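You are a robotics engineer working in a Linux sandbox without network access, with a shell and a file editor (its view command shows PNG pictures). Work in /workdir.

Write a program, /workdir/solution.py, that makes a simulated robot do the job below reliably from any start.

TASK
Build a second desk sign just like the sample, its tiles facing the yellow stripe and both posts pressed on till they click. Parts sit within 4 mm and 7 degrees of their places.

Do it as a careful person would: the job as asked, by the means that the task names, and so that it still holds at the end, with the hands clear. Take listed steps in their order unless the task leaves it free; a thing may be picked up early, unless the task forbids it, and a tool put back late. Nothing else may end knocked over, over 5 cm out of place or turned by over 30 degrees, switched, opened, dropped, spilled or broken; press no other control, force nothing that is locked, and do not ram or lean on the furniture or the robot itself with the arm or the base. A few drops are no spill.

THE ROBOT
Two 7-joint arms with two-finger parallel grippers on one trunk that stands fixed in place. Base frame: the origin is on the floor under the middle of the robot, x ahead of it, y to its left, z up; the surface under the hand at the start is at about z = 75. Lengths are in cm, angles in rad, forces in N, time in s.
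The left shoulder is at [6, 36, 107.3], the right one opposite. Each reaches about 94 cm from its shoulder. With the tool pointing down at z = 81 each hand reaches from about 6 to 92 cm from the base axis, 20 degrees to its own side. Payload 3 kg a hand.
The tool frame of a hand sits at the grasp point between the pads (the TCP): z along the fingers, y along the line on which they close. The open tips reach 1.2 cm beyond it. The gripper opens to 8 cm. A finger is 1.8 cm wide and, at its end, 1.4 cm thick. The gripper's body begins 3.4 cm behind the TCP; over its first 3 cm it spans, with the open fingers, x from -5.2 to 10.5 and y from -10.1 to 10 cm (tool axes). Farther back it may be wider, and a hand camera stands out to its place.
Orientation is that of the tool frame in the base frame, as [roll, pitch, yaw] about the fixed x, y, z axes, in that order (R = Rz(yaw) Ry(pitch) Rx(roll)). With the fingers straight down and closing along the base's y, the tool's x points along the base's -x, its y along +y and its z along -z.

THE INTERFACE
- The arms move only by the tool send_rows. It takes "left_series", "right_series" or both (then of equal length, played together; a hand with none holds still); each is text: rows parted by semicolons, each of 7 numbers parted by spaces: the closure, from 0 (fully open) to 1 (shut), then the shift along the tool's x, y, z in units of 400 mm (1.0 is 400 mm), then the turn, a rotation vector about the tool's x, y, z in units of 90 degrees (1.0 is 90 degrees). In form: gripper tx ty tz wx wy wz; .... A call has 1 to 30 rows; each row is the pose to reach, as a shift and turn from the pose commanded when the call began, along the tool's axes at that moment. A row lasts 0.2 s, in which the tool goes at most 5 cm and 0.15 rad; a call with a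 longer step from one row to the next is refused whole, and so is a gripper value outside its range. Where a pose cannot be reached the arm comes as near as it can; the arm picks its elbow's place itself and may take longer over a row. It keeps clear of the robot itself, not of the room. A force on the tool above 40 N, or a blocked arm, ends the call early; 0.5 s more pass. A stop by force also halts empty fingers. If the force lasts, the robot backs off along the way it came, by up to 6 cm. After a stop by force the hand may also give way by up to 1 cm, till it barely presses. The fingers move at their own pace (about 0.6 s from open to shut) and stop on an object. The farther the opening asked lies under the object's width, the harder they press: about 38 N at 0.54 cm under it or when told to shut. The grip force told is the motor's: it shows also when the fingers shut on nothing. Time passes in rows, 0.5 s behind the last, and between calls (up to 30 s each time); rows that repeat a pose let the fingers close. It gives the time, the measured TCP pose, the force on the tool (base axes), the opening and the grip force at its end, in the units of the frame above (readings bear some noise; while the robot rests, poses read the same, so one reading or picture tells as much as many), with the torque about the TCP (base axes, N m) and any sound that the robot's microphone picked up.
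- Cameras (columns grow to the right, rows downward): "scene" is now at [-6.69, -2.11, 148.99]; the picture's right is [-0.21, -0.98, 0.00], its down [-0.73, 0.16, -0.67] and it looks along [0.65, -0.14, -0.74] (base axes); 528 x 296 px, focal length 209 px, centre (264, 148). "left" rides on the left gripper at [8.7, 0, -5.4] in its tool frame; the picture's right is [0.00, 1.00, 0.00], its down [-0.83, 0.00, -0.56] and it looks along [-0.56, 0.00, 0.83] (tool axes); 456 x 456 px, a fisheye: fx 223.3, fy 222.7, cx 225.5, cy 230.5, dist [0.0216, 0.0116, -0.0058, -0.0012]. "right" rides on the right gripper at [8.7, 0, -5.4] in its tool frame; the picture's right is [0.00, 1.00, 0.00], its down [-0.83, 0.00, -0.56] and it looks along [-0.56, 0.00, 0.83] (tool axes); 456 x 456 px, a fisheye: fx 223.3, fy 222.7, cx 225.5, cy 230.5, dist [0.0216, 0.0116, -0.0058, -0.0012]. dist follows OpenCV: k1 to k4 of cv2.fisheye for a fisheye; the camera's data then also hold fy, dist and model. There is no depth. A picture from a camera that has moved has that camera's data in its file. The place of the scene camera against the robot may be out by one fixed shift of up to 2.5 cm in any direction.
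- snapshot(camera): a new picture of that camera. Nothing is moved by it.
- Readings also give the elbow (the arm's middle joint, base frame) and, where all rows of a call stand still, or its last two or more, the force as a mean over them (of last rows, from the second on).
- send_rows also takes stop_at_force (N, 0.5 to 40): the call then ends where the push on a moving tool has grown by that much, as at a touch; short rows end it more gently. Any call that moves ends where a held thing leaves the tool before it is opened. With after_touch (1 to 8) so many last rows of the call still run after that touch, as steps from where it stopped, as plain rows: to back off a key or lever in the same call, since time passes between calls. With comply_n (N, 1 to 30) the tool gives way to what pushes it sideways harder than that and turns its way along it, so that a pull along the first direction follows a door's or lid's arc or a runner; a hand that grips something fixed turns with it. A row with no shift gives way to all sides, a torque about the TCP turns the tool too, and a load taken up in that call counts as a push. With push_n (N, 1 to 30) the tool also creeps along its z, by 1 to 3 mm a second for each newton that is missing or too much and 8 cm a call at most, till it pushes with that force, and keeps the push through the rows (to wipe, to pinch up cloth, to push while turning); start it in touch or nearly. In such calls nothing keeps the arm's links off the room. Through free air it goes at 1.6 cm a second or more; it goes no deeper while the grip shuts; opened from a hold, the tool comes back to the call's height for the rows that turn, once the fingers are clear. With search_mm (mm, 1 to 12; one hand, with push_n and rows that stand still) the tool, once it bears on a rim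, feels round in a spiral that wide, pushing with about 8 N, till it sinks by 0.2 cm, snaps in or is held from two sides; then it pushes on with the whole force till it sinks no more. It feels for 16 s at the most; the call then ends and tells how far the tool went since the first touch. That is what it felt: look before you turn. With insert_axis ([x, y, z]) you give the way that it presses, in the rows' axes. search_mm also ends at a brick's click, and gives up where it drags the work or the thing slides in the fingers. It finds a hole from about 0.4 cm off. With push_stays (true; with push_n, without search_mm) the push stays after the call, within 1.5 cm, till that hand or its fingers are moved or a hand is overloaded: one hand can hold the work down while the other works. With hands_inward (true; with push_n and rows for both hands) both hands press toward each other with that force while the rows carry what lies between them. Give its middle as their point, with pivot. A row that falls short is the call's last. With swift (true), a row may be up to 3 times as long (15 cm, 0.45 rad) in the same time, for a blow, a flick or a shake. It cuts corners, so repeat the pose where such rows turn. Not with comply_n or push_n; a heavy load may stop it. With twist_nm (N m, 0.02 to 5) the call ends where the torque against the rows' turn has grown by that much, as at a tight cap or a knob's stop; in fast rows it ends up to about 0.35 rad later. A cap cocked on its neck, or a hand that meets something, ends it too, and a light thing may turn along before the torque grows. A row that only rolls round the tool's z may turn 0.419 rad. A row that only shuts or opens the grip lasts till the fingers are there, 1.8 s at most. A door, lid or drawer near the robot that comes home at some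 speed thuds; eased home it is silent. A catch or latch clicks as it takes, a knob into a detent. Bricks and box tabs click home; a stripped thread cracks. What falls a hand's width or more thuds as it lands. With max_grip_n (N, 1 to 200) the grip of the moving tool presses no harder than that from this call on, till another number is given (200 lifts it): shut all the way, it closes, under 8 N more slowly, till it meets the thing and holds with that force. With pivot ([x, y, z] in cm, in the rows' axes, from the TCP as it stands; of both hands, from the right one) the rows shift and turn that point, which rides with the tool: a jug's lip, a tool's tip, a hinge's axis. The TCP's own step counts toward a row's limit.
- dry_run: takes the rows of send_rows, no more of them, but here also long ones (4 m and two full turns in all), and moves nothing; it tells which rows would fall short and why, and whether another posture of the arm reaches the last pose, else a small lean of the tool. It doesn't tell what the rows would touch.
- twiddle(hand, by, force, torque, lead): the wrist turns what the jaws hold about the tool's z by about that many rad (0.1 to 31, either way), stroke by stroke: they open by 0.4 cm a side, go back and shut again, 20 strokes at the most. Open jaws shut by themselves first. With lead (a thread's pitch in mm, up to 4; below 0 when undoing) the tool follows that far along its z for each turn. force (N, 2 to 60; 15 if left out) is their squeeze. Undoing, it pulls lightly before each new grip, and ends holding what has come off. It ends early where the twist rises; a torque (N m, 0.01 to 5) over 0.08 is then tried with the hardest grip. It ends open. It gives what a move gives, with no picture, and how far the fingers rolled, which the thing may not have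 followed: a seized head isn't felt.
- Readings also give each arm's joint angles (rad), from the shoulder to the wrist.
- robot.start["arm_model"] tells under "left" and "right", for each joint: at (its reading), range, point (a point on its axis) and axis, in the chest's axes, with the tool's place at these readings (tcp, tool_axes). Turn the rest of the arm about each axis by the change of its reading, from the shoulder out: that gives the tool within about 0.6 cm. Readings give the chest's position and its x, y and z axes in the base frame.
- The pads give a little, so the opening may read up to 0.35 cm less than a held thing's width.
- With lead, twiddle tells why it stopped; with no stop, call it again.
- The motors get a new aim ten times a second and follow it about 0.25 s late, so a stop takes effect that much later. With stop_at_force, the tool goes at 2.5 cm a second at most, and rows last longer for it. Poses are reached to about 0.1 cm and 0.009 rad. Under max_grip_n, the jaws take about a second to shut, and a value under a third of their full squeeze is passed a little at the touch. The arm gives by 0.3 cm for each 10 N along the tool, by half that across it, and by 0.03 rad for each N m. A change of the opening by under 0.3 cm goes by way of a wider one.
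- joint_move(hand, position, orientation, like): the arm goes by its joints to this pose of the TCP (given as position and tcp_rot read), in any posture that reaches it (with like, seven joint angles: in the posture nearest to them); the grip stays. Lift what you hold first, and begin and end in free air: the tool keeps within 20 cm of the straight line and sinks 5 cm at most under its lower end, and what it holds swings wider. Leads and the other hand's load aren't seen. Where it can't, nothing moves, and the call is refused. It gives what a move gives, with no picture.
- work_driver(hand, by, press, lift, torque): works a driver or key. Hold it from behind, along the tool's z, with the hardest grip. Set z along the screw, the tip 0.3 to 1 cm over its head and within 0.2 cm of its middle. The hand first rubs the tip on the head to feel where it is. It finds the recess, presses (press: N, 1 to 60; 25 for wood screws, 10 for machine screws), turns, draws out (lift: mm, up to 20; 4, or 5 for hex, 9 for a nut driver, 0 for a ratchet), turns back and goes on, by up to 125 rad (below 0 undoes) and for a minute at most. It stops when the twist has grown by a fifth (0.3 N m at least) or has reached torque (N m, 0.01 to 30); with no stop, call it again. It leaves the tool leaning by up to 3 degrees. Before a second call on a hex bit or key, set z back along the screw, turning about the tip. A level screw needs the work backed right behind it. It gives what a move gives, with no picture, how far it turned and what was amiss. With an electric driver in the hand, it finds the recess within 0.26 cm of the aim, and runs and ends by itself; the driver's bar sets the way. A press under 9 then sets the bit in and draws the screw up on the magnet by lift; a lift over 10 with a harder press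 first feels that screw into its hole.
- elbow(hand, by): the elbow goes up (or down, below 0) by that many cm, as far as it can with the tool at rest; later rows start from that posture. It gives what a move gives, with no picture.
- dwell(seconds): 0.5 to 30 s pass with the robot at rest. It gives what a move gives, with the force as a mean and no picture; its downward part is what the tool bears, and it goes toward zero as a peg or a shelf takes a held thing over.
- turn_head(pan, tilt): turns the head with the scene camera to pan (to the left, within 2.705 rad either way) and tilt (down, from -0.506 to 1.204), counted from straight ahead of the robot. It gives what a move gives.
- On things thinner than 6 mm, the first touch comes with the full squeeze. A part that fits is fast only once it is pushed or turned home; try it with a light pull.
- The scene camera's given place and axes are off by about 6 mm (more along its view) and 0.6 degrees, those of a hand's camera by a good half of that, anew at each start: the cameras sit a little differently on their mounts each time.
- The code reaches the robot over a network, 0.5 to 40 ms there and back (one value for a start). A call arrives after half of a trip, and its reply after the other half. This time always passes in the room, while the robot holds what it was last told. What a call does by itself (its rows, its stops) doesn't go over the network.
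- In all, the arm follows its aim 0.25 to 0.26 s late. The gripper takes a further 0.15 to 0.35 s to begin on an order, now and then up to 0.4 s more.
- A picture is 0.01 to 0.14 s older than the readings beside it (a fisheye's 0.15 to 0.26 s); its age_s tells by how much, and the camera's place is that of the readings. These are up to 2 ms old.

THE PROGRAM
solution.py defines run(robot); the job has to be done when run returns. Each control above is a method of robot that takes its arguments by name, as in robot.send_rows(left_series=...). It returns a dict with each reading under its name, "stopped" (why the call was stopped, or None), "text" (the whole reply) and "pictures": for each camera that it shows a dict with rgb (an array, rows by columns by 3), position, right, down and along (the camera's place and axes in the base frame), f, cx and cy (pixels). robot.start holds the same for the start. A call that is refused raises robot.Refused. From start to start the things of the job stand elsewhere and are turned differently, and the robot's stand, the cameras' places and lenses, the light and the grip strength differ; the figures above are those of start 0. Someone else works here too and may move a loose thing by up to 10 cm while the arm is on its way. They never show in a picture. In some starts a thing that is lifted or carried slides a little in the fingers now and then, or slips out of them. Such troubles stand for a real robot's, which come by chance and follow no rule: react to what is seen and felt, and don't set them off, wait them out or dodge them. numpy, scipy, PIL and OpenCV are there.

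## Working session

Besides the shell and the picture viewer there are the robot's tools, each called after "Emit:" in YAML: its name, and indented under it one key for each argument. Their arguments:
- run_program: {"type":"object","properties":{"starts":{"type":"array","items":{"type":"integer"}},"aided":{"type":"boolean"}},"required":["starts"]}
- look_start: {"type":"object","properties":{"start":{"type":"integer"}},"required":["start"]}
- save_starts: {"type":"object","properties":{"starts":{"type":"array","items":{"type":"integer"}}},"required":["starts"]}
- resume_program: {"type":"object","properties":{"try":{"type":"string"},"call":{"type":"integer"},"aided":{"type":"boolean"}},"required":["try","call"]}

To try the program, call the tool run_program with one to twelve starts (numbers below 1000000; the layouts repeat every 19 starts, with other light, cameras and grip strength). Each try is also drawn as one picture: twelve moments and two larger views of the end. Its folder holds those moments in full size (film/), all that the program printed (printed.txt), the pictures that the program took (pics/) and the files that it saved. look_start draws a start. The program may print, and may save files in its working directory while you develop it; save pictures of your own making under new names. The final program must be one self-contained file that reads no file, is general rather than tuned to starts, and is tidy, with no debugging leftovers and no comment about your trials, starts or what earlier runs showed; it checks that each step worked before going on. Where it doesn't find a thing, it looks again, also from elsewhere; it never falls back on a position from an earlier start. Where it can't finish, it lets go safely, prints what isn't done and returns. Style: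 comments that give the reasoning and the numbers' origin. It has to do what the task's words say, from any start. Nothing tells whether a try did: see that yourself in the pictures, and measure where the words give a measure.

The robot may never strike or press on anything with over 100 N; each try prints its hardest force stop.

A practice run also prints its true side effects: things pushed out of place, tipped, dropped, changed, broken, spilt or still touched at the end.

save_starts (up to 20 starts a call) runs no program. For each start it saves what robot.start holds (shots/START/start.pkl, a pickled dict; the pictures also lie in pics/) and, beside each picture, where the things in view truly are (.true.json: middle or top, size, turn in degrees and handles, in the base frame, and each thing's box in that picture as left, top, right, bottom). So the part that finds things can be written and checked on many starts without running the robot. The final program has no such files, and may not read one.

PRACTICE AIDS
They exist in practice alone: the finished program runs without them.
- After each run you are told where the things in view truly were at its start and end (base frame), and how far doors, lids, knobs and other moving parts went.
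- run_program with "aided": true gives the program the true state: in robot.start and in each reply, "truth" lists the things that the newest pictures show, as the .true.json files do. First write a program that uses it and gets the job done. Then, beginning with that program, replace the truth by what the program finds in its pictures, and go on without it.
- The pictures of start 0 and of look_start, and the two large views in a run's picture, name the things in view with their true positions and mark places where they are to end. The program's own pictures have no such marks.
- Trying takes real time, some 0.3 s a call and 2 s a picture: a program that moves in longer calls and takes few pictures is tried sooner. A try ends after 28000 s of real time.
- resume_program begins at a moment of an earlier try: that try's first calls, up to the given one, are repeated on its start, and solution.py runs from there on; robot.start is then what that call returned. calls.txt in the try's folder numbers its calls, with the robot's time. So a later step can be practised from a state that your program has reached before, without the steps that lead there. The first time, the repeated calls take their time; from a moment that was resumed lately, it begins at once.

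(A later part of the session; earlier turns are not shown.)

```bash
cd /workdir; sed -n 1,420p solution.py
```

```text
"""Builds a second desk sign like the sample.

1. Survey. The hand cameras look at the desk from above. The yellow stripes give the sample and
   the bare foot, and serve to calibrate both cameras. Posts, tiles and the rail are found by
   fitting their outlines to several pictures at once. Which tile goes where is learnt by
   comparing their print with the sample's.
2. Getting ready. A planner chooses hand and grip against a height map of the desk. It stands
   fallen parts up, rolls the rail groove down, and moves what is out of easy reach.
3. Mounting. Both posts are pressed on till they click, the tiles go into the slot with their
   print toward the stripe, and the rail goes over the pins. Each part is measured just before
   it is taken, checked in the fingers, lowered by touch and then looked at in its seat.

When a step fails, the hands set down what they hold and the desk is surveyed anew.
Lengths are in cm, angles in rad, forces in N. The parts' sizes were measured in pictures.
"""
import copy
import itertools

import cv2
import numpy as np
from scipy import ndimage
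from scipy.optimize import linear_sum_assignment
from scipy.spatial.transform import Rotation

EX, EY, EZ = np.eye(3)
FLAT = np.array([1.0, 1.0, 0.0])


class Trouble(Exception):
    """A step did not work out; the caller may look again and retry."""


class Jam(Trouble):
    """A part came to a stop above its seat."""


# --------------------------------------------------------------------------
# Rigid frames (cm, rad)
# --------------------------------------------------------------------------

def turn(vector):
    """Rotation matrix of a rotation vector."""
    return cv2.Rodrigues(np.asarray(vector, float))[0]


def turn_of(matrix):
    """Rotation vector of a rotation matrix."""
    return Rotation.from_matrix(matrix).as_rotvec()


def righting(up):
    """The shortest rotation that makes a direction point up."""
    axis = np.cross(up, EZ)
    return turn(unit(axis) * np.arctan2(np.linalg.norm(axis), up[2]))


def wrap(angle):
    return (angle + np.pi) % (2 * np.pi) - np.pi


def unit(v):
    return v / (np.linalg.norm(v, axis=-1, keepdims=True) + 1e-12)


def heading(yaw):
    return np.array([np.cos(yaw), np.sin(yaw), 0.0])


def bearing(v):
    return np.arctan2(v[1], v[0])


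def first(pair):
    return pair[0]


def gap(a, b):
    """Horizontal distance of two points."""
    return np.hypot(a[0] - b[0], a[1] - b[1])


class Pose:
    """A frame: origin p, axes in the columns of R."""

    def __init__(self, p, R=np.eye(3)):
        self.p, self.R = np.array(p, float), np.array(R, float)

    @staticmethod
    def level(p, yaw):
        return Pose(p, turn(yaw * EZ))

    @property
    def yaw(self):
        return bearing(self.R[:, 0])

    def out(self, points):
        """Points of this frame in the outer frame."""
        return np.asarray(points, float) @ self.R.T + self.p

    def into(self, points):
        return (np.asarray(points, float) - self.p) @ self.R

    def __mul__(self, other):
        return Pose(self.out(other.p), self.R @ other.R)

    def inverse(self):
        return Pose(-self.p @ self.R, self.R.T)

    def nudged(self, six):
        """Shifted and turned along its own axes."""
        return self * Pose(six[:3], turn(six[3:]))


class Stance(Pose):
    """A tool pose. At yaw 0, pitch 0 the fingers point down and the camera looks along the
    base's x; a positive pitch, about the closing line, raises the camera's side."""

    def __init__(self, p, yaw, pitch=0.0):
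        super().__init__(p, turn(yaw * EZ) @ np.diag([-1.0, 1.0, -1.0]) @ turn(pitch * EY))
        self.facing, self.pitch = yaw, pitch

    @staticmethod
    def of(pose):
        """The stance nearest a pose whose closing line is about level."""
        yaw = bearing(pose.R[:, 1]) - np.pi / 2
        return Stance(pose.p, yaw, np.arctan2(-pose.R[:, 2] @ heading(yaw), -pose.R[2, 2]))

    def moved(self, by):
        return Stance(self.p + by, self.facing, self.pitch)

    def toward(self, other, share):
        return Stance(self.p + share * (other.p - self.p), self.facing + share * (other.facing - self.facing),
                      self.pitch + share * (other.pitch - self.pitch))

    def at_height(self, z):
        return self.moved((z - self.p[2]) * EZ)


# --------------------------------------------------------------------------
# Pictures of the hand cameras
# --------------------------------------------------------------------------

DESK = 75.0

# The cameras' nominal mount in the tool frame, from the robot's description.
MOUNT = Pose([8.66, 0.0, -5.37], turn(turn_of([[0, -0.8268, -0.5625], [1, 0, 0], [0, -0.5625, 0.8268]])))


def aimed_at(point, facing, distance, dip):
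    """The stance whose camera looks at a point from a distance, `dip` below the level. With the
    fingers straight down the camera dips by 0.974 rad."""
    camera = Stance(0 * EZ, facing, dip - 0.974) * MOUNT
    return Stance(point - camera.out(distance * EZ), facing, dip - 0.974)


def corners(low, high):
    return np.array([[x, y, z] for x in (low[0], high[0]) for y in (low[1], high[1]) for z in (low[2], high[2])])


def pick_up(image, uv):
    """Bilinear samples of an image at pixel positions of any shape."""
    flat = np.asarray(uv, np.float32).reshape(-1, 2)
    wide = np.resize(flat, ((len(flat) + 999) // 1000, 1000, 2)) if len(flat) else np.zeros((1, 1000, 2), np.float32)
    values = cv2.remap(image, wide, None, cv2.INTER_LINEAR, borderMode=cv2.BORDER_CONSTANT)
    return values.reshape(-1, *image.shape[2:])[:len(flat)].reshape(np.shape(uv)[:-1] + image.shape[2:])


class View:
    """A fisheye picture and where it was taken. The camera's place comes from the tool's
    reading, the mount and the hand's calibration, which may improve after the picture."""

    def __init__(self, picture, hand):
        self.hand, self.tool = hand, hand.measured()
        self.focal = np.array([picture["f"], picture["fy"]])
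        self.centre = np.array([picture["cx"], picture["cy"]])
        self.dist = picture["dist"]

        # The hand's own body and fingers, as they show in its pictures (a fingertip moves
        # 10 px for each cm of opening), and the dark corners of the fisheye.
        row, column = np.indices(picture["rgb"].shape[:2])
        aside, tips = np.abs(column - self.centre[0]), 10 * hand.read("opening")
        fingers = (row > 286) & (aside > tips - 14) & (aside < tips + 50 + np.maximum(0, row - 315))
        free = ~fingers & (row < 378 - aside ** 2 / 1100) & (np.hypot(aside, row - self.centre[1]) < 248)
        self.free = cv2.erode(np.pad(free[1:-1, 1:-1], 1).astype(np.float32), np.ones((3, 3)))

        # Colours count relative to the grey desk, which undoes brightness and colour cast.
        # It makes up most of the grey pixels below the camera, or 55 cm out where the camera is
        # nearer to the robot than that, and the floor is darker. Grey is the hue of the hand's body.
        rgb = cv2.GaussianBlur(picture["rgb"].astype(np.float32), (0, 0), 0.7)
        eye = self.camera.p
        around = [max(eye[0], 55), eye[1], DESK] + (eye[2] - DESK) * np.mgrid[-1:1:40j, -1:1:40j, 0:1].reshape(3, -1).T
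        uv = self.project(around)
        seen = pick_up(rgb, uv[self.sees(uv)])
        hue = seen / np.maximum(np.median(rgb[405:440, 170:290], axis=(0, 1)), 1)
        grey = seen[hue.min(1) >= 0.78 * hue.max(1)]
        grey = grey if len(grey) > 50 else rgb[free]
        desk = grey[np.argsort(grey.sum(1))[len(grey) * 5 // 10:len(grey) * 8 // 10]].mean(0)
        self.rgb = rgb / np.maximum(desk, 1)
        red, green, blue = (self.rgb[..., i].copy() for i in range(3))
        # Each of these is high inside the things that it is named for.
        self.shades = {"yellow": np.minimum(red, 1.15 * green) - blue, "dark": 1 - red, "metal": green}
        # Posts and tiles show at 0.2 to 0.4; shaded wood is redder, the blue dispenser bluer.
        self.black = ((red + 1.2 * (red - blue) < 0.55) & (blue < 0.65)).astype(np.float32)

    @property
    def camera(self):
        return (self.tool * MOUNT).nudged(self.hand.camera_fix)

    def project(self, points, camera=None):
        q = (camera or self.camera).into(points)
        off = np.hypot(q[..., 0], q[..., 1]) + 1e-9
        angle = np.arctan2(off, q[..., 2])
        # The lens's polynomial holds inside the picture only; beyond it the angle is kept.
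        a2, (k1, k2, k3, k4) = np.minimum(angle, 1.3) ** 2, self.dist
        bent = angle * (1 + a2 * (k1 + a2 * (k2 + a2 * (k3 + a2 * k4))))
        return q[..., :2] * (bent / off)[..., None] * self.focal + self.centre

    def without(self, points):
        """The same view with a convex body, such as the hand's load, masked out."""
        shadow = np.zeros(self.free.shape, np.uint8)
        for uv in self.project(points):
            cv2.circle(shadow, tuple(np.rint(uv).astype(int).tolist()), 7, 1, -1)
        if shadow.any():
            cv2.fillConvexPoly(shadow, cv2.convexHull(cv2.findNonZero(shadow)), 1)
        view = copy.copy(self)
        view.free = self.free * (shadow == 0)
        return view

    def sees(self, uv):
        return pick_up(self.free, uv) > 0.99

    def sample(self, image, points):
        """An image's values where the points show, and which of the points are in sight."""
        uv = self.project(points)
        return pick_up(image, uv), self.sees(uv)


def mean_over(views, image_of, points, least=1):
    """The mean of what the views show at the points; NaN where too few of them see a point."""
    total, count = np.zeros((2, *np.shape(points)[:-1]))
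    for view in views:
        values, seen = view.sample(image_of(view), points)
        total, count = total + values * seen, count + seen
    return np.where(count >= least, total / np.maximum(count, 1), np.nan)


class Plan:
    """A level grid over a part of the desk."""

    def __init__(self, low, high, cell):
        self.low, self.cell = np.array(low[:2], float), cell
        self.xy = np.stack(np.meshgrid(*(np.arange(low[i], high[i], cell) for i in (0, 1)), indexing="ij"), -1)
        self.shape = self.xy.shape[:2]

    def at(self, z):
        return np.dstack([self.xy, np.full(self.shape, z)])

    def cells(self, points):
        index = np.rint((np.asarray(points)[..., :2] - self.low) / self.cell).astype(int)
        return tuple(np.clip(index[..., i], 0, self.shape[i] - 1) for i in (0, 1))


# All that the two arms can work on, and a hand's width more.
WORK_LOW, WORK_HIGH = (28, -62), (108, 60)


# --------------------------------------------------------------------------
# Fitting a part's outline to pictures
# --------------------------------------------------------------------------

class Outline:
    """Edges of a part as one eye sees them: points along each, running clockwise in the
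    picture round the part. `shade` names the picture in which they show."""

    def __init__(self, shade, lines, spacing=0.4):
        self.shade = shade
        self.points, self.along, self.line = [], [], []
        for i, (a, b) in enumerate(np.array(lines, float)):
            n = max(1, round(np.linalg.norm(b - a) / spacing))
            self.points += [a + (b - a) * (k + 0.5) / n for k in range(n)]
            self.along += [unit(b - a)] * n
            self.line += [i] * n
        self.points, self.along, self.line = np.array(self.points), np.array(self.along), np.array(self.line)


def loop(points):
    return list(zip(points, np.roll(points, -1, axis=0)))


def ring(centre, radius, n=16):
    """A level circle, clockwise from above."""
    return np.array([centre + radius * heading(-2 * np.pi * k / n) for k in range(n)])


def silhouette(vertices, eye):
    """The rim of a convex body around the origin."""
    ahead = unit(-eye)
    right = unit(np.cross(ahead, EZ if abs(ahead[2]) < 0.9 else EX))
    rays = vertices - eye
    flat = np.c_[rays @ right, rays @ np.cross(ahead, right)] / np.maximum(rays @ ahead, 0.1)[:, None]
    return loop(vertices[cv2.convexHull(flat.astype(np.float32), returnPoints=False).ravel()])


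# The least rise of a shade from pixel to pixel that counts as an edge: well above the
# grain, and a quarter of what the blurriest camera shows at such an edge.
EDGE = {"yellow": 0.05, "dark": 0.04, "metal": 0.02}


def find_edges(view, pose, outline, reach):
    """Look across an outline, `reach` px to either side, for the edge in the picture.
    Returns the normals, the edges' places along them, their offsets and their weights."""
    uv = view.project(pose.out(outline.points))
    run = unit(view.project(pose.out(outline.points + 0.02 * outline.along)) - uv)
    normal = np.c_[run[:, 1], -run[:, 0]]
    steps = np.arange(-reach - 1, reach + 1.1, 0.5)
    values = pick_up(view.shades[outline.shade], uv[:, None] + steps[:, None] * normal[:, None])
    fall, steps = values[:, :-2] - values[:, 2:], steps[1:-1]
    if outline.shade == "metal":
        # Metal mirrors the room and may be lighter or darker than what lies behind it.
        fall = np.abs(fall)
    left, middle, right = fall[:, :-2], fall[:, 1:-1], fall[:, 2:]
    peaks = (middle >= left) & (middle > right) & (middle > EDGE[outline.shade])
    merit = peaks * np.sqrt(np.abs(middle)) / (1 + (steps[1:-1] / reach) ** 2)
    best = np.arange(len(uv)), merit.argmax(1)
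    offset = steps[1:-1][best[1]] + 0.25 * (right - left)[best] / np.maximum((2 * middle - left - right)[best], 1e-6)
    seen = view.sees(uv + reach * normal) & view.sees(uv - reach * normal)
    weight = seen * peaks[best] * np.minimum(1, middle[best] / (3 * EDGE[outline.shade]))
    offset = np.where(weight > 0, offset, reach)
    return normal, (uv * normal).sum(1) + offset, np.where(seen, offset, np.nan), weight


def fit(views, pose, outlines, freedom, reaches=(6, 4, 2.5, 1.5), hand=None):
    """Move a pose till the part's outlines lie on the edges in all views. `freedom` holds the
    expected errors along and about the part's axes. With a hand, its camera is fitted too."""
    scale = np.r_[freedom, [] if hand is None else [0.5] * 3 + [0.008] * 3]
    x = np.r_[np.zeros(6), [] if hand is None else hand.camera_fix]
    moving = np.flatnonzero(scale)

    def places(x, found):
        at = pose.nudged(x[:6])
        return np.concatenate([(view.project(at.out(points), (view.tool * MOUNT).nudged(x[6:]) if view.hand is hand
                                             else camera) * normal).sum(1) for view, camera, points, normal in found])

    for reach in reaches:
        at, found, targets, weights = pose.nudged(x[:6]), [], [], []
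        for view in views:
            for outline in outlines(at.into(view.camera.p)):
                normal, target, _, weight = find_edges(view, at, outline, reach)
                found.append((view, view.camera, outline.points, normal))
                targets.append(target)
                weights.append(weight)
        targets, weights = np.concatenate(targets), np.concatenate(weights)
        start = places(x, found)
        J = np.array([places(x + 0.01 * scale[i] * np.eye(len(x))[i], found) - start for i in moving]).T / 0.01
        step = np.zeros(len(moving))
        for softness in (1.0, 0.5, 0.3, 0.25):
            # Edges far from the rest belong to something else and lose their say.
            say = weights / (1 + ((targets - start - J @ step) / (softness * reach)) ** 2) ** 2
            step = np.linalg.solve((J.T * say) @ J + np.eye(len(moving)),
                                   (J.T * say) @ (targets - start) - x[moving] / scale[moving])
        x[moving] += step * scale[moving]
        if hand is not None:
            hand.camera_fix = x[6:].copy()
    return pose.nudged(x[:6])


def support(views, pose, outlines, least=20):
    """The share of the visible outline that lies within a pixel of an edge. Where fewer than
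    `least` of its points are in sight, the rest count as misses."""
    offsets = np.concatenate([[np.nan]] + [find_edges(view, pose, outline, 2.0)[2]
                                           for view in views for outline in outlines(pose.into(view.camera.p))])
    seen = ~np.isnan(offsets)
    return np.sum(np.abs(offsets[seen]) < 1.0) / max(seen.sum(), least)


# --------------------------------------------------------------------------
# One arm
# --------------------------------------------------------------------------

HIGH = DESK + 28  # above everything on the desk, the screen included
# Where the left hand waits: clear of the work, and so far out that its upper arm leans forward.
REST = np.array([65, 50, HIGH])


class Hand:
    """Moves one arm and keeps track of the pose that was last commanded."""

    def __init__(self, robot, name):
        self.robot, self.name = robot, name
        self.side = 1 if name == "left" else -1
        self.model = {k: np.array(v) for k, v in robot.start["arm_model"][name].items()}
        self.chest = np.array(robot.start["chest position"])
        self.shoulder = self.chest + self.model["point"][0]
        self.reply = robot.start
        self.closure = self.ordered = 0.0  # for the next rows, and as last sent
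        self.load = None                   # the grip, while something is held
        self.parked = self.short = False   # at rest; the last call fell short of its rows
        self.sounds, self.knocks = [], []  # what was heard; stances at which the arm was stopped
        self.slacks = {}
        self.camera_fix = np.zeros(6)      # shift and turn of the camera from its nominal mount
        self.aim = self.measured()
        now = Stance.of(self.aim)
        self.stance = Stance(now.p, self.near_yaw(now.p, now.facing), now.pitch)

    def read(self, what):
        return self.reply[f"{self.name}_{what}"]

    def force(self):
        return np.array(self.read("contact_force"))

    def measured(self):
        return Pose(self.read("position"), Rotation.from_euler("xyz", self.read("tcp_rot")).as_matrix())

    def easy_yaw(self, p):
        """The yaw that puts the last joint in the middle of its range."""
        return bearing(p - self.shoulder) - 0.78 * self.side

    def near_yaw(self, p, yaw):
        """The yaw, by whole turns, that lies within the last joint's range."""
        return self.easy_yaw(p) + wrap(yaw - self.easy_yaw(p))
```

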